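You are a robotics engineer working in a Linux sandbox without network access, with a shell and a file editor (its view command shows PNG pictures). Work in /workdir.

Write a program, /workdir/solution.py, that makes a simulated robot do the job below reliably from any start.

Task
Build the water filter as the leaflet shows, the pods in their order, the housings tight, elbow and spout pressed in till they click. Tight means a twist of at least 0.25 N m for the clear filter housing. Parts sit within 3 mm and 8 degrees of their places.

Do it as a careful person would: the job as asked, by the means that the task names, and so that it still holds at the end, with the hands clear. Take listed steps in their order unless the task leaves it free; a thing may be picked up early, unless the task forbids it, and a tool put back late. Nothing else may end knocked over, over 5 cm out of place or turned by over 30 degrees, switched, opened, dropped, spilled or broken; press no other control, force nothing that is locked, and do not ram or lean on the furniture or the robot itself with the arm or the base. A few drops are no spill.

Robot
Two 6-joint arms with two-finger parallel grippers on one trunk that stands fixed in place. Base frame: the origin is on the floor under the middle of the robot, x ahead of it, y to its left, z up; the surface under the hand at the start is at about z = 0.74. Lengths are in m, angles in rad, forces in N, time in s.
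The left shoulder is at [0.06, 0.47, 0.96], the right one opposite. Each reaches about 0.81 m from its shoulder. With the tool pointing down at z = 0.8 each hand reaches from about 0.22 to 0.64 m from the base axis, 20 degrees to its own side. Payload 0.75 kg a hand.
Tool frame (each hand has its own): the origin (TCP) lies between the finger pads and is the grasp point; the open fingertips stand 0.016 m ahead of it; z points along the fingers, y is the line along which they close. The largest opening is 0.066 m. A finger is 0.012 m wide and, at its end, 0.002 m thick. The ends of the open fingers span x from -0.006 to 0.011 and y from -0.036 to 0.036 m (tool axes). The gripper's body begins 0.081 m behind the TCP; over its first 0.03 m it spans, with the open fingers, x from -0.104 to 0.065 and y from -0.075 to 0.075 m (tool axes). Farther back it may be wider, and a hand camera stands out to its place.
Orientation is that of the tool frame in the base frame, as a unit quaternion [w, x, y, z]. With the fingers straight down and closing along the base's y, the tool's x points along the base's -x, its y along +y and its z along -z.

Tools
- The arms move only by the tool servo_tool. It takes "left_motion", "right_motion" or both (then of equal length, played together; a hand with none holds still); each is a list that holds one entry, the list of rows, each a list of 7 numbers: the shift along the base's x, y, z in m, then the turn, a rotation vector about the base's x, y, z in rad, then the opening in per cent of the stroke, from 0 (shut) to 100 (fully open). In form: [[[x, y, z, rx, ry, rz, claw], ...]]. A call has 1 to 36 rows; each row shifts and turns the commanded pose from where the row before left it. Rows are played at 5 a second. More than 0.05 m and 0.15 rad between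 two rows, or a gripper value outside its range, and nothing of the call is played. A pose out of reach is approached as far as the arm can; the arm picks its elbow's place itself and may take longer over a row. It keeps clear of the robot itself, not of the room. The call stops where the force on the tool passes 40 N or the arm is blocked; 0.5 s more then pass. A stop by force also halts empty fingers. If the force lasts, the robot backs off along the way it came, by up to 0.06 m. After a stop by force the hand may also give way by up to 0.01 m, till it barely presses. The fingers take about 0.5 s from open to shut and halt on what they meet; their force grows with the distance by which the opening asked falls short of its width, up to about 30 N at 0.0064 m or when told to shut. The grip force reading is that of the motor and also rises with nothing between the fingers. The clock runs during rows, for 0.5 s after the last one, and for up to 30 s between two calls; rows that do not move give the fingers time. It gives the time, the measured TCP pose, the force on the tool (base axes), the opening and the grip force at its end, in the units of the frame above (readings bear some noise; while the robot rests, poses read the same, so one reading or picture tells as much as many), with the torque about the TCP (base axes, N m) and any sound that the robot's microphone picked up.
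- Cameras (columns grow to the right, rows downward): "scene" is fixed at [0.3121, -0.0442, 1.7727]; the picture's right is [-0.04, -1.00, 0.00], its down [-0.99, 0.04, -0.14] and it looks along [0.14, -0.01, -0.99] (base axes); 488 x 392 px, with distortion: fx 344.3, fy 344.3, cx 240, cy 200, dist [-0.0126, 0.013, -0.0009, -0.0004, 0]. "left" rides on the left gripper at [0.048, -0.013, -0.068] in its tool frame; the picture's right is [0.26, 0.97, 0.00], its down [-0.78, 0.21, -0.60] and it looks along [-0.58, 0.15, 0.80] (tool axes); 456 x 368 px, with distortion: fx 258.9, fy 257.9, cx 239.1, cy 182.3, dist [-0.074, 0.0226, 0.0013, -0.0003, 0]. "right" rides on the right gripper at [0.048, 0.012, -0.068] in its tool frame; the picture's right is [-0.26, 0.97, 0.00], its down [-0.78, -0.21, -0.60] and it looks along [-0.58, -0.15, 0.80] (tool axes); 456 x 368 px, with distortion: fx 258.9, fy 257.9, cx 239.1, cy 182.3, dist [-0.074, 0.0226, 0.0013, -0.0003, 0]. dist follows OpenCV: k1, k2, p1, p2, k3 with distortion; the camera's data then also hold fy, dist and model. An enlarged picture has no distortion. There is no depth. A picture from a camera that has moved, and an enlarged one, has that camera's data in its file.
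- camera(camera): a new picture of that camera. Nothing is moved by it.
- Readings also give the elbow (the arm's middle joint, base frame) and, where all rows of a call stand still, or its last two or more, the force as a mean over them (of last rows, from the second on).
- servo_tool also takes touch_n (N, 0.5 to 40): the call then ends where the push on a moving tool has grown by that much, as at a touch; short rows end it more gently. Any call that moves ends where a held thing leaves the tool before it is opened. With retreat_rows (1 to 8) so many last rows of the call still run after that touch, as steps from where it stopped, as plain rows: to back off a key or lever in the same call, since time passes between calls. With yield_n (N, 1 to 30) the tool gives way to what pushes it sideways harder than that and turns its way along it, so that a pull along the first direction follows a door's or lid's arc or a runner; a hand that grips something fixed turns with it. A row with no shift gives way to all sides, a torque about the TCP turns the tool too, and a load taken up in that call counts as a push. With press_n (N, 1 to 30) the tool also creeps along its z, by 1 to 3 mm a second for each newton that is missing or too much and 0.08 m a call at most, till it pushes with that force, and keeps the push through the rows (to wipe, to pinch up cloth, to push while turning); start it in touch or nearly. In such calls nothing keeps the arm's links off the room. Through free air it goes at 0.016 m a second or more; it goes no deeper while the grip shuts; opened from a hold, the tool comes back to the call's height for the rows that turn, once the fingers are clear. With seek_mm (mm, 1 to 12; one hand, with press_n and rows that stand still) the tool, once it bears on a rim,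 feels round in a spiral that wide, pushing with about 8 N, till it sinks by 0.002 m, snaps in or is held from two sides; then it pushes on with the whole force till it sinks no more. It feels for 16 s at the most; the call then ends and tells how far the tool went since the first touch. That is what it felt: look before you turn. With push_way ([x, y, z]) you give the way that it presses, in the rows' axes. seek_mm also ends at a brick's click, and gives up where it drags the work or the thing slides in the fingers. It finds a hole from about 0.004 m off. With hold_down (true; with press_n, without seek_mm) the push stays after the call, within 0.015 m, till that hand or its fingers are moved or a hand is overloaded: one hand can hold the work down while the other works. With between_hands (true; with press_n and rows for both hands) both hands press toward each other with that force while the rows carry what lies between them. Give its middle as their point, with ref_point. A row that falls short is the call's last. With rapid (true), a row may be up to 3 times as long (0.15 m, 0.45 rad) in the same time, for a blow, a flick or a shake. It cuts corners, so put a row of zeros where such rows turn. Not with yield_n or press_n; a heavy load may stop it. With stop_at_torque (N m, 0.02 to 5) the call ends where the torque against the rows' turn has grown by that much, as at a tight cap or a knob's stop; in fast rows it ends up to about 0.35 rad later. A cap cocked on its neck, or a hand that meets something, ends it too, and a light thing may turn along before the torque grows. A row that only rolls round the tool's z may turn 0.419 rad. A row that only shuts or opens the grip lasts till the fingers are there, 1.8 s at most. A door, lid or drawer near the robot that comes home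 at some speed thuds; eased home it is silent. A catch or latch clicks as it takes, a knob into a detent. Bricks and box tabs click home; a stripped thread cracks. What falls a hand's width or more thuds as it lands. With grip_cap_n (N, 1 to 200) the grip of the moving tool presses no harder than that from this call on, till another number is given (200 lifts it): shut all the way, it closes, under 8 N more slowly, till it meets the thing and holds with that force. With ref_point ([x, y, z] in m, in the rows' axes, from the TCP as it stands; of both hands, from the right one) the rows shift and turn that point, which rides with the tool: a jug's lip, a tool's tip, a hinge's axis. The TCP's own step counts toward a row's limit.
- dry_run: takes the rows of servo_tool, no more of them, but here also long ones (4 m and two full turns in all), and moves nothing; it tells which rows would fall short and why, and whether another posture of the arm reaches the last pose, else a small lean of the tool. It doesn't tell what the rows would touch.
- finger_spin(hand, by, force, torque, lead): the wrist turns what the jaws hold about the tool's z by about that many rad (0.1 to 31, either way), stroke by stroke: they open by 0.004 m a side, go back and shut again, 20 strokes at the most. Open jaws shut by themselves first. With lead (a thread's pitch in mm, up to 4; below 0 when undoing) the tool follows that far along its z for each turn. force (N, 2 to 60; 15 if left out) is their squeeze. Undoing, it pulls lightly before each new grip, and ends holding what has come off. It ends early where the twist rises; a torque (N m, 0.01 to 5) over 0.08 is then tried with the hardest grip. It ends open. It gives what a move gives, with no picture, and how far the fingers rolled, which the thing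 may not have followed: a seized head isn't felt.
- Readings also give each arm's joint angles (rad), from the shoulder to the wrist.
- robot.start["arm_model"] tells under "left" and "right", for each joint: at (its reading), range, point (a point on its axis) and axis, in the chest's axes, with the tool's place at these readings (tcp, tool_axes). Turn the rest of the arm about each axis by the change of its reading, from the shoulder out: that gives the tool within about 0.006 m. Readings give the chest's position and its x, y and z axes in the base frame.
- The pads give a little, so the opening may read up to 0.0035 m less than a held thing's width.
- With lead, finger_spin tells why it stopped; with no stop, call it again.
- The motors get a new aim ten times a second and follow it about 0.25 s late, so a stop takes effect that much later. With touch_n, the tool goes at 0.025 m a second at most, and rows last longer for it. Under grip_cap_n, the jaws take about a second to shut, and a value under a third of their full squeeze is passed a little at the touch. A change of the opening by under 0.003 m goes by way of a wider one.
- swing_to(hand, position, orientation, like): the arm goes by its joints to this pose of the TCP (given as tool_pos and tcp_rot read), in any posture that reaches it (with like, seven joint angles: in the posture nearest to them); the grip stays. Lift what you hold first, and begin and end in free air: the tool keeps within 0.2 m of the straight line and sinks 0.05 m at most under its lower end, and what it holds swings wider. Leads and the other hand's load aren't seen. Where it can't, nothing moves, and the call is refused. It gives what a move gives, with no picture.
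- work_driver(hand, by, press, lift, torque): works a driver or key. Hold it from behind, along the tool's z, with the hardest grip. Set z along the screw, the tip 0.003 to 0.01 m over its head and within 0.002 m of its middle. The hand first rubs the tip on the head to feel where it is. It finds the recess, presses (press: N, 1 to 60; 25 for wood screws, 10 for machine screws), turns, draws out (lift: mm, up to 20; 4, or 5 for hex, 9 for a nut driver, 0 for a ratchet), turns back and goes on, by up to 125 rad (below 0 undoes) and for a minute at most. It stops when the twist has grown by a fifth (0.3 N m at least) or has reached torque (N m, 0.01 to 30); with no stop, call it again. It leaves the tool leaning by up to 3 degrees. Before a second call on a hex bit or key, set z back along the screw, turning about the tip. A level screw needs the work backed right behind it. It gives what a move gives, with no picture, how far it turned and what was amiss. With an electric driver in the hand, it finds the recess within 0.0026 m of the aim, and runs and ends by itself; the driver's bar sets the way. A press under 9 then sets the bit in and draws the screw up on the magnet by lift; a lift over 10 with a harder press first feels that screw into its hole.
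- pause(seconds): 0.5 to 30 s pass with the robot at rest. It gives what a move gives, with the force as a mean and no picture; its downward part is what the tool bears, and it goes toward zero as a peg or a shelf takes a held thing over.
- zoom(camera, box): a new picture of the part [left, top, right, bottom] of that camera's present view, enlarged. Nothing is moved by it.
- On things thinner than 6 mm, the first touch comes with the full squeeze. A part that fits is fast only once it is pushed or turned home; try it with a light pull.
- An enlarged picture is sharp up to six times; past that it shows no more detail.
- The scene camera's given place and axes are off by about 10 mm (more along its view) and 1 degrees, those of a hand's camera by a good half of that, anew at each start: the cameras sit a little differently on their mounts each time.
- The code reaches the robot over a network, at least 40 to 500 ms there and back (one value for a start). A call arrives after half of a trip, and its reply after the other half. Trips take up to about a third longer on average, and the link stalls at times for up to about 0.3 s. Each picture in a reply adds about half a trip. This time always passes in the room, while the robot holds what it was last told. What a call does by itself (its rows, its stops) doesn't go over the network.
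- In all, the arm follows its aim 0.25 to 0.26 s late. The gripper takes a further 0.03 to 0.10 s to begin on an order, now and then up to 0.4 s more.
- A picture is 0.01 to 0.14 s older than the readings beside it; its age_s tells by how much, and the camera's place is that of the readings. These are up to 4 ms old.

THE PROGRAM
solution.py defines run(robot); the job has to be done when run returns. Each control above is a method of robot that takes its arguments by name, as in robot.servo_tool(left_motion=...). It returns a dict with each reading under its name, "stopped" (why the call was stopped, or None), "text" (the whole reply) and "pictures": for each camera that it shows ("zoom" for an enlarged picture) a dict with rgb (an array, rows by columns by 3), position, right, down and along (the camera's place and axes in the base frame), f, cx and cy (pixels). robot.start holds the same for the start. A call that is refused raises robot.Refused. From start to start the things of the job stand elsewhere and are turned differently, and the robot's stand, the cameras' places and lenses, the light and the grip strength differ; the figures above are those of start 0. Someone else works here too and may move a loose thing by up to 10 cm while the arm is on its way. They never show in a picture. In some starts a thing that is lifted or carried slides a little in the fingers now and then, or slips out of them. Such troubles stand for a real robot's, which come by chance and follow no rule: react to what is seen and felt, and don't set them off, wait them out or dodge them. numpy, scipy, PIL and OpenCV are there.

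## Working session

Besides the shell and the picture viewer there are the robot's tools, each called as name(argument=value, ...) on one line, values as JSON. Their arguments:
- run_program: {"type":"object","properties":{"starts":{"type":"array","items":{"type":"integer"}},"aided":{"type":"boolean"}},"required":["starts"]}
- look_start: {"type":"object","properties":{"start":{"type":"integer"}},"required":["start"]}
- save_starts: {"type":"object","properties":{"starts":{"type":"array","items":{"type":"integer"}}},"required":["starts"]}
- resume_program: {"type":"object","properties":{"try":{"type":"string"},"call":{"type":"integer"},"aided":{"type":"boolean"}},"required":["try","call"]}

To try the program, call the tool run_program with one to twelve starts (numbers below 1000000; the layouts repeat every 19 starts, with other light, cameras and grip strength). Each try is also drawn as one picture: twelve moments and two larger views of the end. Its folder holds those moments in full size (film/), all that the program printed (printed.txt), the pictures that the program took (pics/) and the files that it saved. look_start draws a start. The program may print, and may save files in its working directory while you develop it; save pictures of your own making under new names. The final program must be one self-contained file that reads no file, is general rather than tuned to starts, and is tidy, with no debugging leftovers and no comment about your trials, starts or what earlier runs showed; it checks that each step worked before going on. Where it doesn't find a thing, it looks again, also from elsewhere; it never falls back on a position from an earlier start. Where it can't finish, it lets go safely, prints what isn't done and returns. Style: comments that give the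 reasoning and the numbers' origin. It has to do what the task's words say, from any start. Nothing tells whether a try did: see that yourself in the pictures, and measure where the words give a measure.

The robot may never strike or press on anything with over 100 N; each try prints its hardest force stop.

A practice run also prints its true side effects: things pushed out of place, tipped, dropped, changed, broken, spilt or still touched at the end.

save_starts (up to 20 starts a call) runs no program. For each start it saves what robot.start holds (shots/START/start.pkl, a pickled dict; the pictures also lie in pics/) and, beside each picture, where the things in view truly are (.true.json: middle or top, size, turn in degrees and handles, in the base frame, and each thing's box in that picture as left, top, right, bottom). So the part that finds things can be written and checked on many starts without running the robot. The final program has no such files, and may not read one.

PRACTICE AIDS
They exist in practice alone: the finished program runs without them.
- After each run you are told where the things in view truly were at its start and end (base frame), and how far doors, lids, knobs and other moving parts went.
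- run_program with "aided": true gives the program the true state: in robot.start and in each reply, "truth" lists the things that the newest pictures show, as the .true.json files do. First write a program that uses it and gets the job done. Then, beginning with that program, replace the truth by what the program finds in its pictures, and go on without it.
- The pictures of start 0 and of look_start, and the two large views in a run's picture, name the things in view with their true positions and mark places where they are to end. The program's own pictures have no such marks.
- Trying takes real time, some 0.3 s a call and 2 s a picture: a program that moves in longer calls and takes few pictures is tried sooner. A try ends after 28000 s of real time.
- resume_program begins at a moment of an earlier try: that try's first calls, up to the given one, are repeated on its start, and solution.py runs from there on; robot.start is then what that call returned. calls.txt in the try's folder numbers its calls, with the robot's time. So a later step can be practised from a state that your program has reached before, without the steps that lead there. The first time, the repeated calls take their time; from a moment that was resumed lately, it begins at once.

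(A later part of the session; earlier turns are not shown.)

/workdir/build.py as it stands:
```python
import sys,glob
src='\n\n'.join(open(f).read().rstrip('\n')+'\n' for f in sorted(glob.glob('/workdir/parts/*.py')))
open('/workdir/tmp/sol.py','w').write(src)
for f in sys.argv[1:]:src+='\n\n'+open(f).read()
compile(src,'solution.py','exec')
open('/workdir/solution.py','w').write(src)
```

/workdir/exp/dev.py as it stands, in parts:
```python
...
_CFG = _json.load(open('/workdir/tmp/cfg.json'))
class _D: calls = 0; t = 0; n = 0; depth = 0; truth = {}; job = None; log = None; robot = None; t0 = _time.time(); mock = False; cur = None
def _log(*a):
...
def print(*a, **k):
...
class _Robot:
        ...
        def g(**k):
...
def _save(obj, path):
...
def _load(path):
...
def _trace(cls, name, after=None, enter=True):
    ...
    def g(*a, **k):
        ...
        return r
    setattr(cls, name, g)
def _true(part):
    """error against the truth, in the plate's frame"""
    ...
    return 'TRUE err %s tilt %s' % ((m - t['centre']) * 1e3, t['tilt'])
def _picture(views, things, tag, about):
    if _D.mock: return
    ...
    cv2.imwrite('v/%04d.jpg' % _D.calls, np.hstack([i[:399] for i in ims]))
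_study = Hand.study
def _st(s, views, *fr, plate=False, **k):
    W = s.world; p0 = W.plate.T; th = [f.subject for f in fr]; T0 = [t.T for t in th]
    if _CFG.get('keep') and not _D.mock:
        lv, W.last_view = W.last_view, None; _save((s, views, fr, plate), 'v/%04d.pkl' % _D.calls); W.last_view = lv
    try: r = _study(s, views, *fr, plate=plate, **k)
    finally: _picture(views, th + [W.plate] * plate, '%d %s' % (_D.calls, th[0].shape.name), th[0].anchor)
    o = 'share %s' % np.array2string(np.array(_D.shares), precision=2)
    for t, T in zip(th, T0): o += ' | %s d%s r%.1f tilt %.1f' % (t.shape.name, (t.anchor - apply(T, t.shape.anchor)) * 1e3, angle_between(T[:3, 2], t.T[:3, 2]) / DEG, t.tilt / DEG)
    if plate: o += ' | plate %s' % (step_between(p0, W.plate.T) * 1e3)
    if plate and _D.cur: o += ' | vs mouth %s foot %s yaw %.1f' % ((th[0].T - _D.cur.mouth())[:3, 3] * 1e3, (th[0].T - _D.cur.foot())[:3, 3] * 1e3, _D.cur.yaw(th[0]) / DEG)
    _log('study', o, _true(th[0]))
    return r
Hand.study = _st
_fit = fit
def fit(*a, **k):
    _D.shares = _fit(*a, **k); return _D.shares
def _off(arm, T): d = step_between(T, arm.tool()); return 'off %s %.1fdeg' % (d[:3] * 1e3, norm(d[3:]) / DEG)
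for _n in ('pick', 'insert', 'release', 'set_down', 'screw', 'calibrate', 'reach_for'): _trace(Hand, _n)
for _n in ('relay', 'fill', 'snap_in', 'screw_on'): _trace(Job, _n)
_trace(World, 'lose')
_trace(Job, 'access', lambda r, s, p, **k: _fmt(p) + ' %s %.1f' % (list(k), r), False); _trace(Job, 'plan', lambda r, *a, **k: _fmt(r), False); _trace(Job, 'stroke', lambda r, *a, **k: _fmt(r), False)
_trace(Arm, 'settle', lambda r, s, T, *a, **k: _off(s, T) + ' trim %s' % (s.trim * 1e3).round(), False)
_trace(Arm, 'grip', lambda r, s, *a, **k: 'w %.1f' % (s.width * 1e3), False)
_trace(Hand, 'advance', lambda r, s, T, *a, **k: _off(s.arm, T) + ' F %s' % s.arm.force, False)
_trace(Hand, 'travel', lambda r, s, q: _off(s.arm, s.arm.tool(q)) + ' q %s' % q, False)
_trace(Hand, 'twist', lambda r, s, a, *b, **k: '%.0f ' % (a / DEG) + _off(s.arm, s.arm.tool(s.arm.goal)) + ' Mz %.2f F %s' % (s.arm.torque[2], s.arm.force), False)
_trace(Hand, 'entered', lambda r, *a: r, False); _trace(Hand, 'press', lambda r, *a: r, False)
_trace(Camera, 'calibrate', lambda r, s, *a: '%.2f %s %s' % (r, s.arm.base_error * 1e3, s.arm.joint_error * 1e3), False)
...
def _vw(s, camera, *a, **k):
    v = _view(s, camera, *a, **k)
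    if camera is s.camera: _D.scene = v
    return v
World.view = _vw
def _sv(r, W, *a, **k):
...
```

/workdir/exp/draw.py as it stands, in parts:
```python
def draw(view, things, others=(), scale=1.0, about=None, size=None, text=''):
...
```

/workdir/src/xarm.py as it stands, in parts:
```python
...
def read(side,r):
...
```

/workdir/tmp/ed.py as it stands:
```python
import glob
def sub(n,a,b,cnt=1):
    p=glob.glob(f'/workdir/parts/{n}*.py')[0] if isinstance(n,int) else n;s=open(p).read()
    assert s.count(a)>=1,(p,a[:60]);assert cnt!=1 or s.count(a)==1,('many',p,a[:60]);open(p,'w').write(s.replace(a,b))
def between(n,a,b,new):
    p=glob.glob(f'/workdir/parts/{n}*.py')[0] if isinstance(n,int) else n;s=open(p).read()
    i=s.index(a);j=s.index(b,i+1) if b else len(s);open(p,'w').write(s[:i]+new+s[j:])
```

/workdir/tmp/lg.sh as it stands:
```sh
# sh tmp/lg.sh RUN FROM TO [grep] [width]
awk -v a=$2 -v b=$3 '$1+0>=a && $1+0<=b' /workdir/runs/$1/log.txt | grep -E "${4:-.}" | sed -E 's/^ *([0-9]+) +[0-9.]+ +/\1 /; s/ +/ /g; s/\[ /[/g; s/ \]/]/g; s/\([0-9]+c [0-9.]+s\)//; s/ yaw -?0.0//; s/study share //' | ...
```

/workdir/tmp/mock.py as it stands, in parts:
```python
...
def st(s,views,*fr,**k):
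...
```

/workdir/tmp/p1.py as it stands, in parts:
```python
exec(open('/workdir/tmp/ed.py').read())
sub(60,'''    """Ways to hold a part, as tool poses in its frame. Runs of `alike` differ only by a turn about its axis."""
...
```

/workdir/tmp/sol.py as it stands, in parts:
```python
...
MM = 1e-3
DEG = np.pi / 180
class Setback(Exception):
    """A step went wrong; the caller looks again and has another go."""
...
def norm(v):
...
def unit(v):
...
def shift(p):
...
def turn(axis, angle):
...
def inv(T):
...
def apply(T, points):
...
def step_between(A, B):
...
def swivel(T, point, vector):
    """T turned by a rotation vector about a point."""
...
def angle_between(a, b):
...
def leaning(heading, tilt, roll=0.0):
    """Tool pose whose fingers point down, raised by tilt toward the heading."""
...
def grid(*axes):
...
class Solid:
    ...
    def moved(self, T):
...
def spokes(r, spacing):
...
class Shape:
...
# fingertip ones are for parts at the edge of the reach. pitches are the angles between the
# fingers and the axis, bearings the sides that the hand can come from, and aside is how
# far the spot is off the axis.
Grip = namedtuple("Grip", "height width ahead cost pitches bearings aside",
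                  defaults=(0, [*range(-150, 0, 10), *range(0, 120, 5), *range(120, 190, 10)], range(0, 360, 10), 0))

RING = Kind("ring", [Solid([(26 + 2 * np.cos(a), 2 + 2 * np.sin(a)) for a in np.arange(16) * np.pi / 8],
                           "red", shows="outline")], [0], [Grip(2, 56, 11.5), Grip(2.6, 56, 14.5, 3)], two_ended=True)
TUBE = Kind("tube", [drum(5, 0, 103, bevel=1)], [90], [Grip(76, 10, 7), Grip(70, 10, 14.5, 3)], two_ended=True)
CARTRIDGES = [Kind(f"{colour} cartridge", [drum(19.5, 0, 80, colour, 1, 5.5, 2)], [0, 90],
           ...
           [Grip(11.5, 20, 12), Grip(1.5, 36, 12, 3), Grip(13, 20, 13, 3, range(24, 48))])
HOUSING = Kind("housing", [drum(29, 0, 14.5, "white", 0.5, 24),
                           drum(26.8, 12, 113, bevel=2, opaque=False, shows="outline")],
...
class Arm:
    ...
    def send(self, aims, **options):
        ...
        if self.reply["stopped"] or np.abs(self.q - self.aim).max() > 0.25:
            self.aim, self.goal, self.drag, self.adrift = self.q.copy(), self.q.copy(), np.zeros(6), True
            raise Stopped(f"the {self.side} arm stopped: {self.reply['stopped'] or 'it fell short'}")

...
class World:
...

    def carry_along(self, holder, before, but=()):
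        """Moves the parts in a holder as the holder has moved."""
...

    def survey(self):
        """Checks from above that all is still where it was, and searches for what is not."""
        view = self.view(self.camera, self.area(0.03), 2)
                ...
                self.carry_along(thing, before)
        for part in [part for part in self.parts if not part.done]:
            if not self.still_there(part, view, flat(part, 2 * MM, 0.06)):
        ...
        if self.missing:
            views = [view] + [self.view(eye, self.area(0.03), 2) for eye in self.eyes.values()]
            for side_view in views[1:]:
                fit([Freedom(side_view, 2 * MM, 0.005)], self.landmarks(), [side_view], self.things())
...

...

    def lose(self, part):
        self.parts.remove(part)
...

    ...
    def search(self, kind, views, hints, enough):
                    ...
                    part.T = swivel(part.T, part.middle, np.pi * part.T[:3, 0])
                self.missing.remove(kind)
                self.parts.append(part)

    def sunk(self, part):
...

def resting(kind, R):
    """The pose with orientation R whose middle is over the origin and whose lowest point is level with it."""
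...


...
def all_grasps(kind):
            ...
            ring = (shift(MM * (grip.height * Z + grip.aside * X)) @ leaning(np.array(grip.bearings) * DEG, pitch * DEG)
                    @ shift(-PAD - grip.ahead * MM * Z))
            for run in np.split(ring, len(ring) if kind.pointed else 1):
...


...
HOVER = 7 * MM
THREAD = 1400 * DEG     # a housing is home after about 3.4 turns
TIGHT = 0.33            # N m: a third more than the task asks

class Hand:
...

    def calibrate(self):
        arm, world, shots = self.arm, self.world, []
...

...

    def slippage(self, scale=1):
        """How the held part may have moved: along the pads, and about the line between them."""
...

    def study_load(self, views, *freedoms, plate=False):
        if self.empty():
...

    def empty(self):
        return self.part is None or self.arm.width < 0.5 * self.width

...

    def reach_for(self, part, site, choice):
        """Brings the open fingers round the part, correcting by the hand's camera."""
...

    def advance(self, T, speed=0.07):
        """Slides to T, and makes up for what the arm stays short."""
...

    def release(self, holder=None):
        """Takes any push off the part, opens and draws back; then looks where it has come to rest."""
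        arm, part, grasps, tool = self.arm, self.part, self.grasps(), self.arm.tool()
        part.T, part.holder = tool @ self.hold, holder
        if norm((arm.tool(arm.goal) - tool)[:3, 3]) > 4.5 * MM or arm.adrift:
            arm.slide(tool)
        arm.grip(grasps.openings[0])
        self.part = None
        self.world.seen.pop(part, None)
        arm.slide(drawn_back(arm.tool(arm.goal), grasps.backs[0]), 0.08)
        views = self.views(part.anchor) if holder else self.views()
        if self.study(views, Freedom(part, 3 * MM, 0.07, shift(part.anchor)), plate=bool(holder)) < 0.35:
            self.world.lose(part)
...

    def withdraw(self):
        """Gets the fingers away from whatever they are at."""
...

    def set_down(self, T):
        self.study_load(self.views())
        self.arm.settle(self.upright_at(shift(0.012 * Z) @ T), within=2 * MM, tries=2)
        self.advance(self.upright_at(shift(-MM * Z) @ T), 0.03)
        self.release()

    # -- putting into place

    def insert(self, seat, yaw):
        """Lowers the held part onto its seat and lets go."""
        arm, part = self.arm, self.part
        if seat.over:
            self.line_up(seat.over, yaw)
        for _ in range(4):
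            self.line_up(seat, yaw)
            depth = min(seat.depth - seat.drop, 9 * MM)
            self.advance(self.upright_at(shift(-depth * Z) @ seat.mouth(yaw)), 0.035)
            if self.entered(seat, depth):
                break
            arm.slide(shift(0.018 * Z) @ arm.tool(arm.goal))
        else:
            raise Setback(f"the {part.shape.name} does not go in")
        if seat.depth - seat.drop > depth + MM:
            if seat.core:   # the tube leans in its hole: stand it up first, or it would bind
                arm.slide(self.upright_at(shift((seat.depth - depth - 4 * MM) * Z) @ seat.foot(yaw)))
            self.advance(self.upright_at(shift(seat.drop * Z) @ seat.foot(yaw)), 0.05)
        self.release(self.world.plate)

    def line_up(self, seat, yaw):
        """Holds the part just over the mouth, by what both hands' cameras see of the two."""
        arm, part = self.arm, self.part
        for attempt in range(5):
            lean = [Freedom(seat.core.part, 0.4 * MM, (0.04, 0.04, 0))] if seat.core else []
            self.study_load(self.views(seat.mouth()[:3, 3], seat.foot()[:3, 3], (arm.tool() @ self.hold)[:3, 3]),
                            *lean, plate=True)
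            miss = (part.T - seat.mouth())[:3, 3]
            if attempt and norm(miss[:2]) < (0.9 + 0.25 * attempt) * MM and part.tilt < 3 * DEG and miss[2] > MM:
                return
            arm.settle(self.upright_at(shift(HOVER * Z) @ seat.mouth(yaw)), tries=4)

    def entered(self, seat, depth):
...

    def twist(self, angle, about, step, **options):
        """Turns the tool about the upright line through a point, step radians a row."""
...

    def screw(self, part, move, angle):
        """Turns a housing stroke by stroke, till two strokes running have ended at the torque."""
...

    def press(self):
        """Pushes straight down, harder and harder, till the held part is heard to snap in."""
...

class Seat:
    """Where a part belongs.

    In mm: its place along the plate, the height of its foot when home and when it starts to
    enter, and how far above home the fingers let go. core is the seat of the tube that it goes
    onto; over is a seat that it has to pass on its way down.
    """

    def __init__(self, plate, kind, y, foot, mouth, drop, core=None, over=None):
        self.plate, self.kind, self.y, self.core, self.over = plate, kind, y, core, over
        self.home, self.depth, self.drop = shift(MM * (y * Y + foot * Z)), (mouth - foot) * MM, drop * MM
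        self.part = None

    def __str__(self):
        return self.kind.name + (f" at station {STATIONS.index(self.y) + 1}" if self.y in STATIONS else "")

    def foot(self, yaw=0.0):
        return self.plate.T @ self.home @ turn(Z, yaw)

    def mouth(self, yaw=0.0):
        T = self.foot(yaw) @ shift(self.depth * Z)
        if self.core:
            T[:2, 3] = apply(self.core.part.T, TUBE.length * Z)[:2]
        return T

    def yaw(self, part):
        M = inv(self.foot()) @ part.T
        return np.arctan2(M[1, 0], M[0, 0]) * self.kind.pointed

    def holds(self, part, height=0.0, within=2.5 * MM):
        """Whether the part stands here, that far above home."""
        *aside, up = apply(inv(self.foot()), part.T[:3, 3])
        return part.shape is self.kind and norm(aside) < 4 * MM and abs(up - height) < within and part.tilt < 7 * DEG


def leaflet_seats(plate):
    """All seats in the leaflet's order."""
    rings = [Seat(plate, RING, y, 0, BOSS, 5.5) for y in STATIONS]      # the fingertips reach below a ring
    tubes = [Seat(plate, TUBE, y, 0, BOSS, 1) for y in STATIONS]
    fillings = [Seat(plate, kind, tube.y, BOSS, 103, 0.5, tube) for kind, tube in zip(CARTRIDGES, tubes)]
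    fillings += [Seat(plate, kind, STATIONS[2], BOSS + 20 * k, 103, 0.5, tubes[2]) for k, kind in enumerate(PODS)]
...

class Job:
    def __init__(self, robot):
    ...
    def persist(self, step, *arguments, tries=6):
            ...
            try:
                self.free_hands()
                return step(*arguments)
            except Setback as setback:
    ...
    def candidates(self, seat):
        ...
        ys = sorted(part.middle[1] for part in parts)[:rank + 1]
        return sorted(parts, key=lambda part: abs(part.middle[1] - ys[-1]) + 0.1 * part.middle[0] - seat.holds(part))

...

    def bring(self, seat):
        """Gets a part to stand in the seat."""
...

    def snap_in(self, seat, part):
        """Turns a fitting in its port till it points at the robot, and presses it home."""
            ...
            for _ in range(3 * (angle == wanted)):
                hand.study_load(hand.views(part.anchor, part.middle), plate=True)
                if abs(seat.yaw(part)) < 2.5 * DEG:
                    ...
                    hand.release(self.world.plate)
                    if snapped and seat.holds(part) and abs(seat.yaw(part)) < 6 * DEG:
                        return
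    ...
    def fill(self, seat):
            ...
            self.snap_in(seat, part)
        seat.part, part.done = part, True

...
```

```bash
cd /workdir && sh tmp/lg.sh 026_start2 310 400 . 200 | grep -v -E "settle|search" | sed -E 's/\| plate \[[^]]*\]//' | head -50; echo; sh tmp/lg.sh 026_start2 555 580 . 200 | grep -v -E "search" | sed -E 's/\| plate \[[^]]*\]//'; grep -h -B3 -A12 "left the tool" runs/026*/log.txt | cut -c1-170 | head -30
```

```text
310 [0.8 0.76 0.59] | black cartridge d[0.2 0. -0.1] r0.2 tilt 0.3 | tube d[0.5 -2.1 0.1] r2.6 tilt 2.4  | vs mouth [-1.5 4.8 10.7] foot [0.8 -0.5 99.7] TRUE err [-0
316 [0.75 0.76 0.58] | black cartridge d[-0. -0. 0.1] r0.0 tilt 0.1 | tube d[0.2 -0.5 -0.1] r0.7 tilt 3.1  | vs mouth [-0.9 1.6 6.4] foot [1.9 -4.6 95.4] TRUE err [-0.
319 [0.81 0.74 0.6] | black cartridge d[0. -0. -0.] r0.0 tilt 0.2 | tube d[0.2 -0.4 -0.1] r0.6 tilt 3.7  | vs mouth [0.4 1.2 8.4] foot [3.5 -5.4 97.4] TRUE err [0.4 -
321 advance -> off [1. 1.4 8.4] 1.2deg F [-0.6 -0.4 7.4] 
324 [0.76 0.7] | black cartridge d[-0.1 -0.1 0.] r0.2 tilt 0.8  | vs mouth [1.4 0.8 -0.1] foot [4.6 -5.9 88.9] TRUE err [0.1 -1. -0.4] tilt 179
324 entered -> False 
327 [0.8 0.77 0.59] | black cartridge d[0.1 0. -0.] r0.1 tilt 0.3 | tube d[-0.1 -0.7 -0.2] r0.7 tilt 4.4  | vs mouth [-1. 1. 5.5] foot [2.5 -6.3 94.5] TRUE err [-
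333 [0.78 0.74 0.58] | black cartridge d[-0. -0. 0.] r0.0 tilt 0.1 | tube d[0.6 -1.1 -0.] r1.5 tilt 5.9  | vs mouth [-1.7 3.1 7.8] foot [3.1 -6.8 96.8] TRUE err [-0.
336 [0.78 0.75 0.58] | black cartridge d[0. 0. -0.] r0.0 tilt 0.2 | tube d[0.5 -0.8 -0.] r1.1 tilt 7.0  | vs mouth [-0.7 1.9 6.8] foot [4.9 -9.7 95.8] TRUE err [-0.
340 [0.75 0.75 0.57] | black cartridge d[-0. -0. 0.1] r0.0 tilt 0.2 | tube d[-0.3 0.5 -0.1] r0.6 tilt 6.4  | vs mouth [0.5 -1.2 6.8] foot [5.6 -11.8 95.8] TRUE err [-0.5 
342 advance -> off [1.4 1.2 8.3] 1.2deg F [0.1 -1.7 7.8] 
345 [0.76 0.64] | black cartridge d[-0.1 -0.1 -0.1] r0.3 tilt 0.8  | vs mouth [1.2 1.2 -1.1] foot [6.4 -9.3 87.9] TRUE err [-0.4 -1.7 -1.4] tilt 179
345 entered -> False 
348 [0.72 0.77 0.58] | black cartridge d[0.1 0. 0.2] r0.2 tilt 0.3 | tube d[-1. 1. -0.2] r1.5 tilt 4.9  | vs mouth [0.4 -1.3 4.2] foot [4.2 -9.3 93.2] TRUE err [0.
354 [0.77 0.75 0.59] | black cartridge d[0.1 -0. -0.2] r0.1 tilt 0.1 | tube d[-0.1 0.1 0.] r0.1 tilt 5.0  | vs mouth [-0.7 1. 7.1] foot [3.1 -6.7 96.1] TRUE err [-
358 [0.79 0.74 0.57] | black cartridge d[-0. -0. -0.] r0.0 tilt 0.6 | tube d[0.4 -0.3 -0.] r0.7 tilt 5.7  | vs mouth [-0.5 2.2 7.9] foot [3.8 -6.9 96.9] TRUE err [-0.
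361 [0.83 0.75 0.58] | black cartridge d[-0. -0. 0.] r0.0 tilt 0.4 | tube d[0.3 -1. -0.2] r1.3 tilt 7.0  | vs mouth [-1.3 1.9 6.3] foot [3.9 -8.8 95.3] TRUE err [
367 [0.72 0.74 0.58] | black cartridge d[0. 0. 0.] r0.0 tilt 0.3 | tube d[0.4 -0.8 -0.1] r1.1 tilt 8.1  | vs mouth [-2.6 2.8 5.6] foot [3.5 -9.5 94.6] TRUE err [0.3
373 advance -> off [1.1 0.9 8.4] 1.2deg F [-2.1 -2.8 6.4] 
376 [0.77 0.63] | black cartridge d[-0.1 -0.1 -0.] r0.2 tilt 1.0  | vs mouth [1.4 1.4 -1.2] foot [7.6 -10.9 87.8] TRUE err [-0.4 -1.3 -1.5] tilt 179
376 entered -> False 
379 [0.69 0.74 0.57] | black cartridge d[0. 0. 0.2] r0.2 tilt 0.1 | tube d[-0.8 0.1 -0.3] r0.6 tilt 7.5  | vs mouth [-0.2 0.1 5.9] foot [5.3 -11.5 94.9] TRUE err [
382 [0.8 0.75 0.58] | black cartridge d[0. 0. -0.2] r0.1 tilt 0.1 | tube d[-0.2 0.3 -0.] r0.3 tilt 7.2  | vs mouth [0.1 -0.8 6.3] foot [5.3 -11.5 95.3] TRUE err [-0
384 advance -> off [1. 3.3 8.4] 1.3deg F [1.6 1. 5.9] 
387 [0.79 0.64] | black cartridge d[-0.1 -0. -0.] r0.2 tilt 0.8  | vs mouth [2.7 0.7 -0.9] foot [7.9 -10. 88.1] TRUE err [-0.9 -1.4 -1.1] tilt 179
387 entered -> False 
388 PRINT setback: the black cartridge does not go in
390 travel -> off [-0.5 2.5 1.1] 0.9deg q [0.8 0.8 1.3 0.5 0.8 -1.2] 
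390 set_down R 
391 [0.59] | black cartridge d[-0. 0.1 -0.] r0.2 tilt 89.9 TRUE err [-0.2 -3.3 -3.] tilt 90
394 advance -> off [-0.7 1.5 0.5] 0.3deg F [-4.2 -3.2 3.5] 
394 release R
395 grip -> w 56.9 
397 [0.64] | black cartridge d[8.6 -0.4 0.5] r0.9 tilt 89.7 TRUE err [-0.6 -3.7 -3.] tilt 90
398 travel -> off [-0.7 2.2 3.2] 1.4deg q [-0.4 -0.4 2.3 0.8 1.2 -1.8] 
398 fill black cartridge at station 2

556 settle -> off [-0.3 -1. -0.4] 0.3deg trim [-1. -4. -18. 8. 5. -8.] 
558 [0.81 0.74 0.64] | black cartridge d[0. -0. 0.] r0.0 tilt 0.7 | tube d[0.7 -0. 0.1] r0.4 tilt 13.6  | vs mouth [-1.6 -0.8 6.] foot [8.9 -21.3 95.] TRUE err [-0.4 
561 settle -> off [-0.1 -0.4 0.6] 0.2deg trim [-3. -8. -7. 9. -1. -10.] 
563 [0.83 0.74 0.62] | black cartridge d[0. 0. -0.] r0.1 tilt 0.4 | tube d[-0.5 0.5 -0.1] r0.7 tilt 12.9  | vs mouth [0.8 -1.2 8.1] foot [11. -20.7 97.1] TRUE err [
565 advance -> off [2.2 -1.2 0.1] 0.5deg F [1.6 -0.2 2.1] 
567 [0.76 0.8] | black cartridge d[-0. 0. -0.] r0.1 tilt 0.1  | vs mouth [1.6 -1.6 -8.7] foot [11.8 -21. 80.3] TRUE err [-1. -2.3 0.1] tilt 180
567 entered -> True 
570 advance -> off [17.1 -13.5 5.7] 2.4deg F [4.1 -2.5 4.7] 
570 release R base plate@[542. -41. 774.] t0
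572 grip -> w 56.9 
573 HEARD : thud
575 [0.05 0.57] | black cartridge d[4.8 -0.5 4.4] r7.5 tilt 6.9  | vs mouth [10.8 9.3 -78.2] foot [20.8 -10.3 10.8] TRUE err [-130.4 -51.7 86.3] tilt 90
575 lose black cartridge@[566. -55. 846.] t7
575 PRINT setback: the black cartridge has not stayed where it was put
575 PRINT not done: black cartridge at station 2, orange pod at station 3, green pod at station 3, yellow pod at station 3, purple pod at station 3, cap at station 1, cap at station 2, cap at station 
576 travel -> off [1. -0.4 2.9] 1.8deg q [-0.4 -0.4 2.3 0.8 1.2 -1.8] 
576 END 7 seats; real 1653s cpu 119s
1012 1627.8    advance -> off [-0.3 -1.1  0.5] 0.2deg F [-4.7  3.7  1.5] (1c 0.0s)
1013 1629.1   grip -> w 54.5 (1c 0.0s)
1015 1630.6   study share [0.7] | housing d[ 1.8  0.7 -0.5] r1.3 tilt 3.0 TRUE err [-5.3 -2.8  0.2] tilt 1
1016 1633.5   STOP servo_tool stopped in row 8 (left hand): the held thing left the tool; the commanded pose is now the measured one | time_s: 1633.5 left_tool_pos: [0.47
1016 1633.5 PRINT setback: the left arm stopped: stopped in row 8 (left hand): the held thing left the tool; the commanded pose is now the measured one
1016 1633.5 PRINT not done: housing at station 1, housing at station 3, elbow, spout
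1016 1633.5 lose  housing@[471. 243. 836.] t3
1017 1638.4 travel -> off [-2.9 -1.2 15.3] 1.4deg q [ 0.3 -0.4  2.3 -0.8  1.3  1.8] (1c 0.0s)
1018 1639.4 END 16 seats; real 3296s cpu 173s
```

```bash
cd /workdir && cp -r parts tmp/parts_026 && cat > tmp/e.py <<'E'
exec(open('/workdir/tmp/ed.py').read())
# ---- kit
sub(25,'''# fingers and the axis, bearings the sides that the hand can come from, and aside is how
# far the spot is off the axis.
Grip = namedtuple("Grip", "height width ahead cost pitches bearings aside",
                  defaults=(0, [*range(-150, 0, 10), *range(0, 120, 5), *range(120, 190, 10)], range(0, 360, 10), 0))
''','''# fingers and the axis, bearings the sides that the hand can come from, aside is how far
# the spot is off the axis, and edgeward how far it is off the pads' middle line.
Grip = namedtuple("Grip", "height width ahead cost pitches bearings aside edgeward",
                  defaults=(0, [*range(-150, 0, 10), *range(0, 120, 5), *range(120, 190, 10)], range(0, 360, 10), 0, 0))
''')
sub(25,'''"red", shows="outline")], [0], [Grip(2, 56, 11.5), Grip(2.6, 56, 14.5, 3)], two_ended=True)''',
'''"red", shows="outline")], [0],
            [Grip(2, 56, 11.5), Grip(2.6, 56, 14.7, 3, edgeward=3)], two_ended=True)''')
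between(25,'HOUSING = Kind','ELBOW =','''HOUSING = Kind("housing", [drum(29, 0, 14, "white", 0.3, 23.7), Solid(
    [(-22, 14), (28, 14), (28, 107), (26.3, 111.3), (22, 113), (-22, 113)], opaque=False, shows="outline")],
    [0, 90.6, 180], [Grip(84, 56, 8), Grip(56, 56, 9, 1), Grip(42, 56, 11, 4)])
''')
sub(60,'@ shift(-PAD - grip.ahead * MM * Z))','@ shift(-PAD - MM * (grip.edgeward * X + grip.ahead * Z)))')
# ---- arm
sub(40,'''            self.aim, self.goal, self.drag, self.adrift = self.q.copy(), self.q.copy(), np.zeros(6), True''',
'''            self.aim, self.goal, self.adrift = self.lead(self.q), self.q, True     # the robot holds it where it is''')
# ---- world
sub(50,'''    def carry_along(self, holder, before, but=()):''','''    def assembly(self):
        """The plate and the parts that cannot wobble on it, as one landmark; and all other things."""
        firm = [part for part in self.parts if part.done and part.shape in (RING, HOUSING, *CARTRIDGES)]
        solids = PLATE.solids + [part.shape.solids[0].moved(inv(self.plate.T) @ part.T) for part in firm]
        return Thing(Shape(PLATE.name, solids, 0.05), self.plate.T), self.things(self.plate, *firm)

    def askew(self, view):
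        """How far off a distant camera may be, as seen from the plate."""
        return Freedom(view, 3.5 * MM, (0.005, 0.005, 0.02), shift(self.plate.T[:3, 3]))

    def inspect(self, part):
        """Measures a part on the plate with all three cameras, the hands parked; tells whether it is there."""
        base, others = self.assembly()
        points = around(part.middle, part.T[:3, 3] * (1 - Z) + PLATE_TOP * Z)
        views = [self.view(camera, points) for camera in (self.camera, *self.eyes.values())]
        for view in views:
            fit([self.askew(view)], [base], [view], [part, *others])
        return fit([Freedom(part, (2 * MM, 2 * MM, 4 * MM), 4 * MM / norm(part.shape.high - part.shape.middle),
                            shift(part.anchor))], [part], views, [base, *others])[0] > 0.4

    def carry_along(self, holder, before, but=()):''')
sub(50,'''def resting(kind, R):''','''def around(*points):
    return np.vstack([point + 0.04 * grid(*[(-1, 1)] * 3) for point in points])


def resting(kind, R):''')
sub(50,'''    def survey(self):
        """Checks from above that all is still where it was, and searches for what is not."""''','''    def survey(self, side_views=()):
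        """Checks from above that all is still where it was, and searches for what is not."""''')
sub(50,'''        for part in [part for part in self.parts if not part.done]:''','''        for part in [part for part in self.parts if part.holder is not self.plate]:''')
sub(50,'''for eye in self.eyes.values()]
            for side_view''','''for eye in self.eyes.values()] + list(side_views)
            for side_view''')
# ---- hand
between(70,'    def calibrate(self):','    def slippage(self','''    def look_out(self, bearing, reach, height, aside, roll):
        arm = self.arm
        place = arm.shoulder * (1 - Z) + apply(turn(Z, bearing * DEG * arm.sign), reach * X) + height * Z
        x, y, z = apply(self.world.plate.T, aside * arm.sign * Y) - place
        tilt = np.arctan2(np.hypot(x, y), -z) - 14 * DEG
        arm.play(arm.tour(arm.follow([shift(place) @ leaning(np.arctan2(y, x), tilt, roll * DEG * arm.sign)])))

    def calibrate(self):
        arm, world, shots = self.arm, self.world, []
        for outlook in (None, *OUTLOOKS):
            if outlook:
                self.look_out(*outlook)
            shots.append((arm.q, self.eye.snap(), world.blockers(self.eye)))
        if self.eye.calibrate(shots, world.landmarks(), world.things()) > 2:
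            raise Setback(f"the {arm.side} arm's pictures disagree")

    # -- looking

    def views(self, *points):
        """This hand's view; if points over the plate are given, also the other hand's enlarged view of them."""
        views = [self.world.view(self.eye)]
        if points:
            views.append(self.world.view(self.other, around(*points, points[0] * (1 - Z) + PLATE_TOP * Z)))
        return views

    def study(self, views, *freedoms):
        """Fits the free things to the views, and with two views also the plate; gives the first one's share."""
        world, things = self.world, [freedom.subject for freedom in freedoms]
        if len(views) == 1:
            return fit(freedoms, things, views, world.things())[0]
        base, others = world.assembly()
        frames = [Freedom(base, 2 * MM, (0.004, 0.004, 0.012)), world.askew(views[1])]
        for frame, view in zip(frames, views):
            if fit([frame], [base], [view], others)[0] < 0.35:     # too little of it is in sight
                frame.use(np.zeros(6))
        if freedoms:
            fit(freedoms, things, views, [base, *others])
        shares = fit([*frames, *freedoms], [*things, base], views, others, roam=False)
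        if shares[-1] < 0.25:
            raise Setback("the base plate is not where it was")
        before, world.plate.T = world.plate.T, base.T
        world.carry_along(world.plate, before, things)
        return shares[0]

''')
between(70,'    def study_load(','    def empty(','''    def study_load(self, views):
        if self.empty():
            raise Setback(f"the {self.part.shape.name} has slipped out")
        if self.study(views, self.slippage()) < 0.5 and self.study(views, self.slippage(4)) < 0.33:
            raise Setback(f"the {self.part.shape.name} is not as it was taken")
        self.hold = inv(self.arm.tool()) @ self.part.T

''')
between(70,'    def reach_for(','    def advance(','''    def reach_for(self, part, site, choice, by_plate=False):
        """Brings the open fingers round the part, going by what the hand's camera shows of it, or of the plate."""
        arm = self.arm
        expected = part.T = site.part.T
        arm.opening, site.part = site.grasps.openings[choice], part
        self.travel(arm.follow([site.stops(choice)[1]])[0])
        lies_flat = np.abs(np.abs(part.shape.rests) - part.tilt).min() < 0.01 and not part.holder
        for _ in range(3):
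            at, back, _ = site.stops(choice)
            arm.settle(back, at, 1.3 * MM, 3)
            if by_plate:
                self.study(self.views(part.middle))
            else:
                part.T = expected
                freedom = Freedom(part, 3 * MM, (0.015, 0.015, 0.08) if lies_flat else 0.08, shift(part.anchor))
                if self.study(self.views(), freedom) < 0.38:
                    part.T = expected
                    raise Setback(f"the {part.shape.name} is not where it was")
            if norm((site.stops(choice)[0] - at)[:3, 3]) < 2.2 * MM:
                break
        self.advance(site.stops(choice)[0])

''')
between(70,'    def release(','    def withdraw(','''    def release(self, holder=None):
        """Takes any push off the part, opens and draws back."""
        arm, part, grasps, tool = self.arm, self.part, self.grasps(), self.arm.tool()
        part.T, part.holder = tool @ self.hold, holder
        if norm((arm.tool(arm.goal) - tool)[:3, 3]) > 4.5 * MM:
            arm.slide(tool)
        self.part = None
        self.world.seen.pop(part, None)
        arm.grip(grasps.openings[0])
        arm.slide(drawn_back(arm.tool(arm.goal), grasps.backs[0]), 0.08)

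''')
between(70,'    def set_down(','    def twist(','''    def set_down(self, T):
        part = self.part
        self.study_load(self.views())
        self.arm.settle(self.upright_at(shift(0.012 * Z) @ T), within=2 * MM, tries=2)
        self.arm.slide(self.upright_at(shift(-MM * Z) @ T), 0.03)
        self.release()
        if self.study(self.views(), Freedom(part, 3 * MM, 0.07, shift(part.anchor))) < 0.35:
            self.world.lose(part)

    # -- putting into place

    def insert(self, seat, yaw):
        """Lowers the held part onto its seat and lets go."""
        arm, part = self.arm, self.part
        depth = min(seat.depth - seat.drop, 9 * MM)
        if seat.over:
            self.line_up(seat.over, yaw, 1.8 * MM)
        for _ in range(4):
            self.line_up(seat, yaw, 1.1 * MM)
            inside = self.upright_at(shift(-depth * Z) @ seat.mouth(yaw))
            if part.shape is RING:
                self.hook(inside)
            else:
                self.advance(inside, 0.035)
            if self.entered(seat, depth):
                break
            arm.slide(shift(0.018 * Z) @ arm.tool(arm.goal))
        else:
            raise Setback(f"the {part.shape.name} does not go in")
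        if seat.depth - seat.drop > depth + MM:
            if seat.core:   # the tube leans in its hole: stand it up first, or it would bind
                arm.slide(self.upright_at(shift((seat.depth - depth - 4 * MM) * Z) @ seat.foot(yaw)))
            self.advance(self.upright_at(shift(seat.drop * Z) @ seat.foot(yaw)), 0.05)
            if norm((arm.tool() @ self.hold - seat.foot())[:2, 3]) > 7 * MM:
                raise Setback(f"the {part.shape.name} has gone astray")
        self.release(self.world.plate)

    def line_up(self, seat, yaw, within):
        """Holds the part just over the mouth, by what both hands' cameras see of the two."""
        arm, part = self.arm, self.part
        if seat.core and seat.core.kind is TUBE:
            self.stand_aside(shift(0.014 * Z) @ seat.mouth())
        for attempt in range(5):
            views = self.views(seat.mouth()[:3, 3], (arm.tool() @ self.hold)[:3, 3])
            self.study_load(views)
            if seat.core and not attempt:
                fit([seat.core.play()], [seat.core.part], views, self.world.things())
            miss = (part.T - seat.mouth())[:3, 3]
            if attempt and norm(miss[:2]) < within * attempt ** 0.3 and part.tilt < 3 * DEG and miss[2] > MM:
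                return
            arm.settle(self.upright_at(shift(HOVER * Z) @ seat.mouth(yaw)), within=within, tries=4)

    def stand_aside(self, T):
        """Holds the part 4 cm short of T and as far to the side, so that the camera can see past it."""
        arm, tool = self.arm, self.upright_at(T)
        back, side = -unit((tool @ self.eye.mount)[:3, 2] * (1 - Z)), arm.sign * unit(tool[:3, 1] * (1 - Z))
        for way in (back + side, side, back - side, -side):
            q = arm.joints(shift(0.04 * way) @ tool)
            if np.all((q > EASY_LOW) & (q < EASY_HIGH) & (np.abs(q - arm.goal) < 0.8)):
                if gaps(arm_points(arm, q[None], arm.width)[0], self.obstacles()).min() > 6 * MM:
                    return arm.slide(arm.tool(q), 0.1)

    def hook(self, T):
        """Slips the ring over its boss, ending with the tool at T.

        Lowered level, a ring that is a millimetre off swivels between the pads and hangs on the rim.
        So its near side is dipped and drawn against the boss, which lets the far side pass.
        """
        centre, ahead = apply(T @ self.hold, RING.middle), unit(np.cross(T[:3, 1], Z))
        for forward, up, dip in ((-3.5, 15, 10), (-3.5, 6, 10), (3, 6, 10), (2, 0, 0)):     # mm, mm, degrees
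            dipped = swivel(T, centre, dip * DEG * np.cross(ahead, Z))
            self.arm.slide(shift(MM * (forward * ahead + up * Z)) @ dipped, 0.035)

    def entered(self, seat, depth):
        """Whether the part has passed the mouth; if it sits on the rim, it is first stirred a little."""
        arm, part = self.arm, self.part

        def inside():
            return (seat.mouth() - arm.tool() @ self.hold)[2, 3] > 0.5 * depth
        if not inside():
            centre = arm.tool(arm.goal)
            arm.play(arm.follow([*(shift(4 * MM * spokes(1, 0.5)) @ centre), centre]))
        self.study_load(self.views(seat.mouth()[:3, 3]))
        return inside() and part.tilt < 11 * DEG and norm((part.T - seat.mouth())[:2, 3]) < 6 * MM

''')
between(70,'    def screw(','    def press(','''    def screw(self, part, move, angle, slack):
        """Turns a housing stroke by stroke, till two strokes running have ended at the torque.

        slack is how far it surely runs free. Past that the strokes are slow, since a stop comes late.
        """
        arm, site, choice, turned, stops = self.arm, move.sites[0], move.choices[0], 0, 0
        self.reach_for(part, site, choice, by_plate=True)
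        start, axis = site.stops(choice)[0], part.middle
        while turned < THREAD:
            self.grasp(part, site.grasps.widths[choice])
            try:
                self.twist(angle, axis, 0.13 if turned - angle < slack and not stops else 0.05, stop_at_torque=TIGHT)
                stops = 0
            except Stopped:
                if "torque" not in str(arm.reply["stopped"]):
                    raise
                stops += 1
            stroke = abs(step_between(start, arm.tool())[5])
            if stops > 1 and stroke < 25 * DEG:
                return self.release(self.world.plate)
            turned, self.part, arm.opening = turned + max(stroke, 25 * DEG), None, STROKE
            way_back = np.outer(np.linspace(-stroke, 0, int(stroke / 0.14) + 2), Z)
            arm.play([arm.goal, arm.goal, *arm.follow(swivel(start, axis, way_back))])
            if norm((arm.tool() - start)[:3, 3] * (1, 1, 0.5)) > 2.2 * MM:
                arm.settle(start, swivel(start, axis, -0.1 * angle * Z), 1.5 * MM, 2)
        raise Setback("the housing does not get tight")

''')
# ---- job
between(80,'class Seat:','class Job:','''class Seat:
    """Where a part belongs.

    In mm: its place along the plate, the height of its foot when home and when it starts to
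    enter, and how far above home the fingers let go. core is the seat of the part that it is
    centred on; over is a seat that it has to pass on its way down.
    """

    def __init__(self, plate, kind, y, foot, mouth, drop, core=None, over=None):
        self.plate, self.kind, self.y, self.core, self.over = plate, kind, y, core, over
        self.home, self.depth, self.drop = shift(MM * (y * Y + foot * Z)), (mouth - foot) * MM, drop * MM
        self.part = None

    def __str__(self):
        return self.kind.name + (f" at station {STATIONS.index(self.y) + 1}" if self.y in STATIONS else "")

    def foot(self, yaw=0.0):
        return self.plate.T @ self.home @ turn(Z, yaw)

    def mouth(self, yaw=0.0):
        T = self.foot(yaw) @ shift(self.depth * Z)
        if self.core:
            T[:2, 3] = apply(self.core.part.T, self.core.kind.length * Z)[:2]
        return T

    def play(self):
        """How the part that sits here may be off: a tube leans by up to 4 degrees, and what is on it follows."""
        self.part.T = self.foot()
        return Freedom(self.part, 0.4 * MM, (0.035, 0.035, 0)) if self.kind is TUBE else flat(self.part, 1.5 * MM, 0)

    def yaw(self, part):
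        M = inv(self.foot()) @ part.T
        return np.arctan2(M[1, 0], M[0, 0]) * self.kind.pointed

    def height(self, part):
        return apply(inv(self.foot()), part.T[:3, 3])[2]

    def holds(self, part, low=-2.2 * MM, high=2.2 * MM):
        """Whether the part stands here, inside the task's 3 mm and 8 degrees."""
        aside = norm((part.T - self.foot())[:2, 3])
        return aside < 2.7 * MM and low < self.height(part) < high and part.tilt < 6.5 * DEG


def leaflet_seats(plate):
    """All seats in the leaflet's order."""
    rings = [Seat(plate, RING, y, 0, BOSS, 5.5) for y in STATIONS]      # the fingertips reach below a ring
    tubes = [Seat(plate, TUBE, y, 0, BOSS, 1) for y in STATIONS]
    cartridges = [Seat(plate, kind, tube.y, BOSS, 103, 0.5, tube) for kind, tube in zip(CARTRIDGES, tubes)]
    pods = [Seat(plate, kind, STATIONS[2], BOSS + 20 * k, 103, 0.5, tubes[2]) for k, kind in enumerate(PODS)]
    caps = [Seat(plate, CAP, top.y, BOSS + 80, 103, 0.5, top) for top in (*cartridges, pods[-1])]
    # A housing's home here is where it lands on the thread. The middle one is turned while there is most room.
    housings = [Seat(plate, HOUSING, caps[k].y, 10.3, BOSS, -0.5, over=caps[k]) for k in (1, 0, 2)]
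    fittings = [Seat(plate, kind, y, -STEM, 0, 4) for kind, y in zip((ELBOW, SPOUT), PORTS)]
    return rings + tubes + cartridges + pods + caps + housings + fittings


''')
sub(80,''' + 0.1 * part.middle[0] - seat.holds(part))''',''' + 0.1 * part.middle[0])''')
between(80,'    def bring(self','    def snap_in(','''    def occupant(self, seat):
        """The part that is at the seat, freshly measured; one that is missing may have dropped onto it."""
        world, T = self.world, seat.foot()
        for part in [part for part in world.parts if part.shape is seat.kind and not part.done]:
            if norm((part.T - T)[:2, 3]) < 0.015:
                world.lose(part)
                T = part.T
        part = Part(seat.kind, T, world.plate)
        if seat.kind in world.missing and world.inspect(part):
            world.add(part)
            return part

    def look_round(self):
        """Searches for what is missing from other sides."""
        views = []
        for hand in self.hands:
            for outlook in OUTLOOKS[::3]:
                hand.look_out(*outlook)
                views += hand.views()
            hand.park()
        self.world.survey(views)

    def bring(self, seat):
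        """Gets a part to stand in the seat."""
        for _ in range(7):
            self.free_hands()
            there = self.occupant(seat)
            if there and seat.holds(there, low=-2.2 * MM - SCREWED * (seat.kind is HOUSING)):
                return there
            self.world.survey()
            if not self.candidates(seat):
                self.look_round()
            for part in [there] if there else self.candidates(seat):
                self.uncover(part)
                move, direct = self.plan(part, [seat])
                if move is not NO_MOVE:
                    break
            else:
                raise Setback(f"no {seat.kind.name} is within reach")
            if direct:
                hand = move.sites[0].hand
                hand.pick(part, move.sites[0], move.choices[0])
                part.T = hand.carry(self.ways_down(hand, self.goals(seat)))
                hand.insert(seat, seat.yaw(part))
            else:
                self.relay(part, move)
        raise Setback(f"the {seat} does not sit right")

    def screw_on(self, seat, part):
        height = seat.height(part)
        part.T = seat.foot() @ shift(height * Z)
        move, angle = self.stroke(part, -159 * DEG)
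        move.sites[0].hand.screw(part, move, angle, (min(height, 0) + SCREWED - MM) / PITCH * 2 * np.pi)
        self.free_hands()
        part.T = seat.foot() @ shift(-0.7 * SCREWED * Z)
        if not (self.world.inspect(part) and seat.holds(part, -SCREWED - 2.5 * MM, -SCREWED + 1.8 * MM)):
            raise Setback(f"the {seat} is stuck short of its ring")

''')
sub(80,'''hand.views(part.anchor, part.middle), plate=True)''','''hand.views(part.anchor, part.middle))''')
sub(80,'''                    if snapped and seat.holds(part) and abs(seat.yaw(part)) < 6 * DEG:''','''                    self.free_hands()
                    if snapped and self.world.inspect(part) and seat.holds(part) and abs(seat.yaw(part)) < 6 * DEG:''')
sub(80,'''        seat.part, part.done = part, True''','''        seat.part, part.done, part.T = part, True, seat.foot() @ shift(-SCREWED * (seat.kind is HOUSING) * Z)''')
sub(70,'''THREAD = 1400 * DEG     # a housing is home after about 3.4 turns
''','''PITCH, SCREWED = 2 * MM, 6.6 * MM    # a housing sinks that far with each turn, and in all
THREAD = 1.4 * SCREWED / PITCH * 2 * np.pi
''')
sub(50,'''                self.missing.remove(kind)
                self.parts.append(part)
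''','''                self.add(part)
''')
sub(50,'''    def lose(self, part):''','''    def add(self, part):
        self.missing.remove(part.shape)
        self.parts.append(part)

    def lose(self, part):''')
# ---- harness
D='/workdir/exp/dev.py'
sub(D,'''    setattr(cls, name, g)''','''    g.__name__ = name; setattr(cls, name, g)''')
between(D,'_study = Hand.study','_fit = fit','''_study = Hand.study
def _vs(t): return ' | vs mouth %s foot %s yaw %.1f' % ((t.T - _D.cur.mouth())[:3, 3] * 1e3, (t.T - _D.cur.foot())[:3, 3] * 1e3, _D.cur.yaw(t) / DEG) if _D.cur else ''
def _keep(W, obj):
    if _CFG.get('keep') and not _D.mock:
        lv, W.last_view = W.last_view, None; _save(obj, 'v/%04d.pkl' % _D.calls); W.last_view = lv
def _st(s, views, *fr):
    W = s.world; p0 = W.plate.T; th = [f.subject for f in fr]; T0 = [t.T for t in th]; plate = len(views) > 1; v0 = views[-1].T
    _keep(W, (s, views, fr, _D.cur))
    try: r = _study(s, views, *fr)
    finally: _picture(views, th, '%d %s' % (_D.calls, (th + [W.plate])[0].shape.name), th[0].anchor if th else _D.cur.foot()[:3, 3], plate)
    o = 'share %s' % np.array2string(np.array(_D.shares), precision=2)
    for t, T in zip(th, T0): o += ' | %s d%s r%.1f tilt %.1f' % (t.shape.name, (t.anchor - apply(T, t.shape.anchor)) * 1e3, angle_between(T[:3, 2], t.T[:3, 2]) / DEG, t.tilt / DEG)
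    if plate: o += ' | plate %s cam %s' % (step_between(p0, W.plate.T)[[0, 1, 2, 5]] * 1e3, (apply(views[1].T @ inv(v0), p0[:3, 3]) - p0[:3, 3]) * 1e3)
    if plate and th: o += _vs(th[0])
    _log('study', o, _true(th[0]) if th else '')
    return r
Hand.study = _st
_inspect = World.inspect
def _ins(W, part):
    _D.views = []; T0 = part.T; r = _inspect(W, part); sh = _D.shares[0]; T, part.T = part.T, T0; _keep(W, (W, _D.views[-3:], part, _D.cur)); part.T = T
    _picture(_D.views[-3:], [part], '%d inspect' % _D.calls, part.anchor, True)
    _log('inspect', part.shape.name, r, 'share %.2f tilt %.1f' % (sh, part.tilt / DEG), _vs(part), _true(part))
    return r
World.inspect = _ins
''')
sub(D,'''    _D.shares = _fit(*a, **k); return _D.shares''','''    _D.shares = _fit(*a, **k)
    if _D.cur and len(a[1]) == 1 and getattr(a[1][0], 'done', 0) and len(a[2]) == 2:
        t = a[1][0]; _log('core', t.shape.name, 'share %.2f tilt %.1f top %s' % (_D.shares[0], t.tilt / DEG, (apply(t.T, t.shape.length * Z) - _D.cur.foot()[:3, 3])[:2] * 1e3))
        _picture(a[2], [t], '%d core' % _D.calls, t.middle, False, 'c')
    return _D.shares''')
between(D,'def _picture(','_study = Hand','''def _picture(views, things, tag, about, plate=False, suffix=''):
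    if _D.mock: return
    W = _D.job.world; ims = []; others = W.things()
    if plate: base, others = W.assembly(); things = things + [base]
    for v in views:
        near = norm(v.T[:3, 3] - about) < .25
        ims.append(draw(v, things, others, scale=400 / (v.high - v.low)[1], text=tag) if near else draw(v, things, others, scale=400, about=about, size=.18, text=tag))
    cv2.imwrite('v/%04d%s.jpg' % (_D.calls, suffix), np.hstack([i[:399] for i in ims]))
''')
sub(D,'''    if camera is s.camera: _D.scene = v
''','''    if camera is s.camera: _D.scene = v
    _D.views = getattr(_D, 'views', [])[-2:] + [v]
''')
sub(D,'''_trace(Hand, 'entered',''','''_trace(Hand, 'hook', lambda r, s, T: _off(s.arm, T) + ' F %s' % s.arm.force, False); _trace(Job, 'look_round')
_trace(Hand, 'entered',''')
E
python tmp/e.py && python build.py exp/dev.py && cat tmp/mock.py tmp/mockall.sh
```

```text
"""kinematics-only stand-in for the robot, from a checkpoint: python tmp/mock.py CK.pkl [tag] -> tmp/mock/TAG.txt"""
import sys,os
os.environ['OPENBLAS_NUM_THREADS']='1';os.chdir('/workdir')
exec(compile(open('tmp/sol.py').read(),'tmp/sol.py','exec'));exec(compile(open('exp/dev.py').read(),'exp/dev.py','exec'))
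_CFG.clear();_CFG['tries']=2;_D.mock=True
class R:
    class Refused(Exception):pass
    start={};t=0;w={'left':.066,'right':.066};got=0;turned=0
    def rep(s,stopped=None):
        r=dict(stopped=stopped,text='',time_s=s.t)
        for a in _D.job.world.arms:
            h=a.side;q=a.goal;T=a.links(q)[2]
            r.update({h+'_joint angles':np.insert(q*a.mirror,2,0),h+'_tool_pos':T[:3,3],h+'_tcp_rot':np.roll(Rotation.from_matrix(T[:3,:3]).as_quat(),1),h+'_grip_width':s.w[h],h+'_wrist_torque':np.zeros(3),h+'_ft_force':np.zeros(3)})
        return r
    def servo_tool(s,**k):
        for h in s.w:
            for row in k.get(h+'_motion',[[]])[0]:s.w[h]=row[6]*.00066 or s.got;s.t+=.2
        s.t+=.8
        if 'stop_at_torque' in k:
            s.turned+=abs(sum(row[5] for h in s.w for row in k.get(h+'_motion',[[]])[0]))
            if s.turned>21:
                a=[h.arm for h in _D.job.hands if h.part][0];a.goal=a.q;return s.rep('torque')
        return s.rep()
    def swing_to(s,**k):return s.rep()
    def pause(s,**k):return s.rep()
r=R()
_g=Hand.grasp
def g(s,part,width,*a,**k):r.got=width-.001;return _g(s,part,width,*a,**k)
Hand.grasp=g
_s=Hand.screw
def sc(s,part,*a):r.turned=0;_s(s,part,*a);part.T=shift(-.008*Z)@part.T
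Hand.screw=sc
_p=Hand.press
def pr(s,*a):_p(s,*a);return True
Hand.press=pr
def st(s,views,*fr,**k):
    p=fr[0].subject
    if s.part is None and p.holder is s.world.plate and p.shape is not HOUSING:p.T=_D.cur.foot(_D.cur.yaw(p))
    return .8
Hand.study=st;Hand.views=lambda *a,**k:[];World.survey=lambda *a,**k:None
tag=sys.argv[2] if len(sys.argv)>2 else sys.argv[1].split('start')[1].split('/')[0]
_D.log=open(f'tmp/mock/{tag}.txt','w');_D.robot=_Robot(r);_D.resume=sys.argv[1]
_run(_D.robot);L=open(f'tmp/mock/{tag}.txt').read()
_print(tag,sum(bool(s.part) for s in _D.job.seats),'seats',L.count(' relay '),'relays',_D.calls,'calls %.0f s sim, %.0f s cpu'%(r.t,_time.process_time()),_res.getrusage(0).ru_maxrss//1024,'MB')
cd /workdir; for s in ${@:-0 1 2 3 4 5 6 7 8 9 10 11 12 13 14 15 16 17 18}; do [ -f tmp/mock/ck$s.pkl ] && echo $s; done | xargs -P2 -I{} sh -c 'python tmp/mock.py tmp/mock/ck{}.pkl {} 2>&1 | cut -c1-110 | uniq | tail -4 | sed "s/^/[{}] /"'
```

```bash
cd /workdir && python - <<'E'
exec(open('/workdir/tmp/ed.py').read())
between('/workdir/tmp/mock.py','def st(s,views','tag=sys','''def ins(W,p):
    p.T=_D.cur.foot(_D.cur.yaw(p))@shift(-SCREWED*Z*(_D.cur.height(p)<-.003));return True
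World.inspect=ins;fit=lambda *a,**k:[.8]
Hand.study=lambda *a:.8;Hand.views=lambda *a,**k:[];World.survey=lambda *a,**k:None
''')
open('/workdir/tmp/rs.py','w').write('''"""replay saved studies: python tmp/rs.py RUN [calls..] -> tmp/v/NNNN.jpg"""
exec(open('/workdir/tmp/dl.py').read())
run_=sys.argv[1];fs=sorted(glob.glob(f'/workdir/runs/{run_}/v/[01]*.pkl')) if len(sys.argv)<3 else [f'/workdir/runs/{run_}/v/{int(c):04d}.pkl' for c in sys.argv[2:]]
os.makedirs('tmp/v',exist_ok=True);os.chdir('tmp');_D.mock=False;_D.log=sys.stdout
for f in fs:
    h,views,fr,_D.cur=_load(f);_D.calls=int(f[-8:-4]);_D.job=h;t=time.process_time()
    if isinstance(h,World):
        h.world=h;it=iter(views)
        def vw(*a):v=next(it);_D.views.append(v);return v
        h.view=vw;h.inspect(fr);continue
    try:h.study(views,*fr)
    except Setback as e:print(e)
    _D.t=time.process_time()-t
''')
E
sh tmp/mockall.sh 2 0; echo '{"keep":1,"tries":3}' > tmp/cfg.json; rm -f tmp/halt
cat > tmp/mem.sh <<'E'
while true; do echo $(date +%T) $(free -m | awk '/Mem/{print $3,$7}'); sleep 5; done > /workdir/tmp/mem.txt
E
nohup sh tmp/mem.sh >/dev/null 2>&1 &
free -m
```

```text
[2] 2 20 seats 2 relays 450 calls 1223 s sim, 36 s cpu 153 MB
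[0] 0 20 seats 4 relays 474 calls 1287 s sim, 43 s cpu 148 MB
               total        used        free      shared  buff/cache   available
Mem:            3984         350        3485          13         377        3634
Swap:              0           0           0
```

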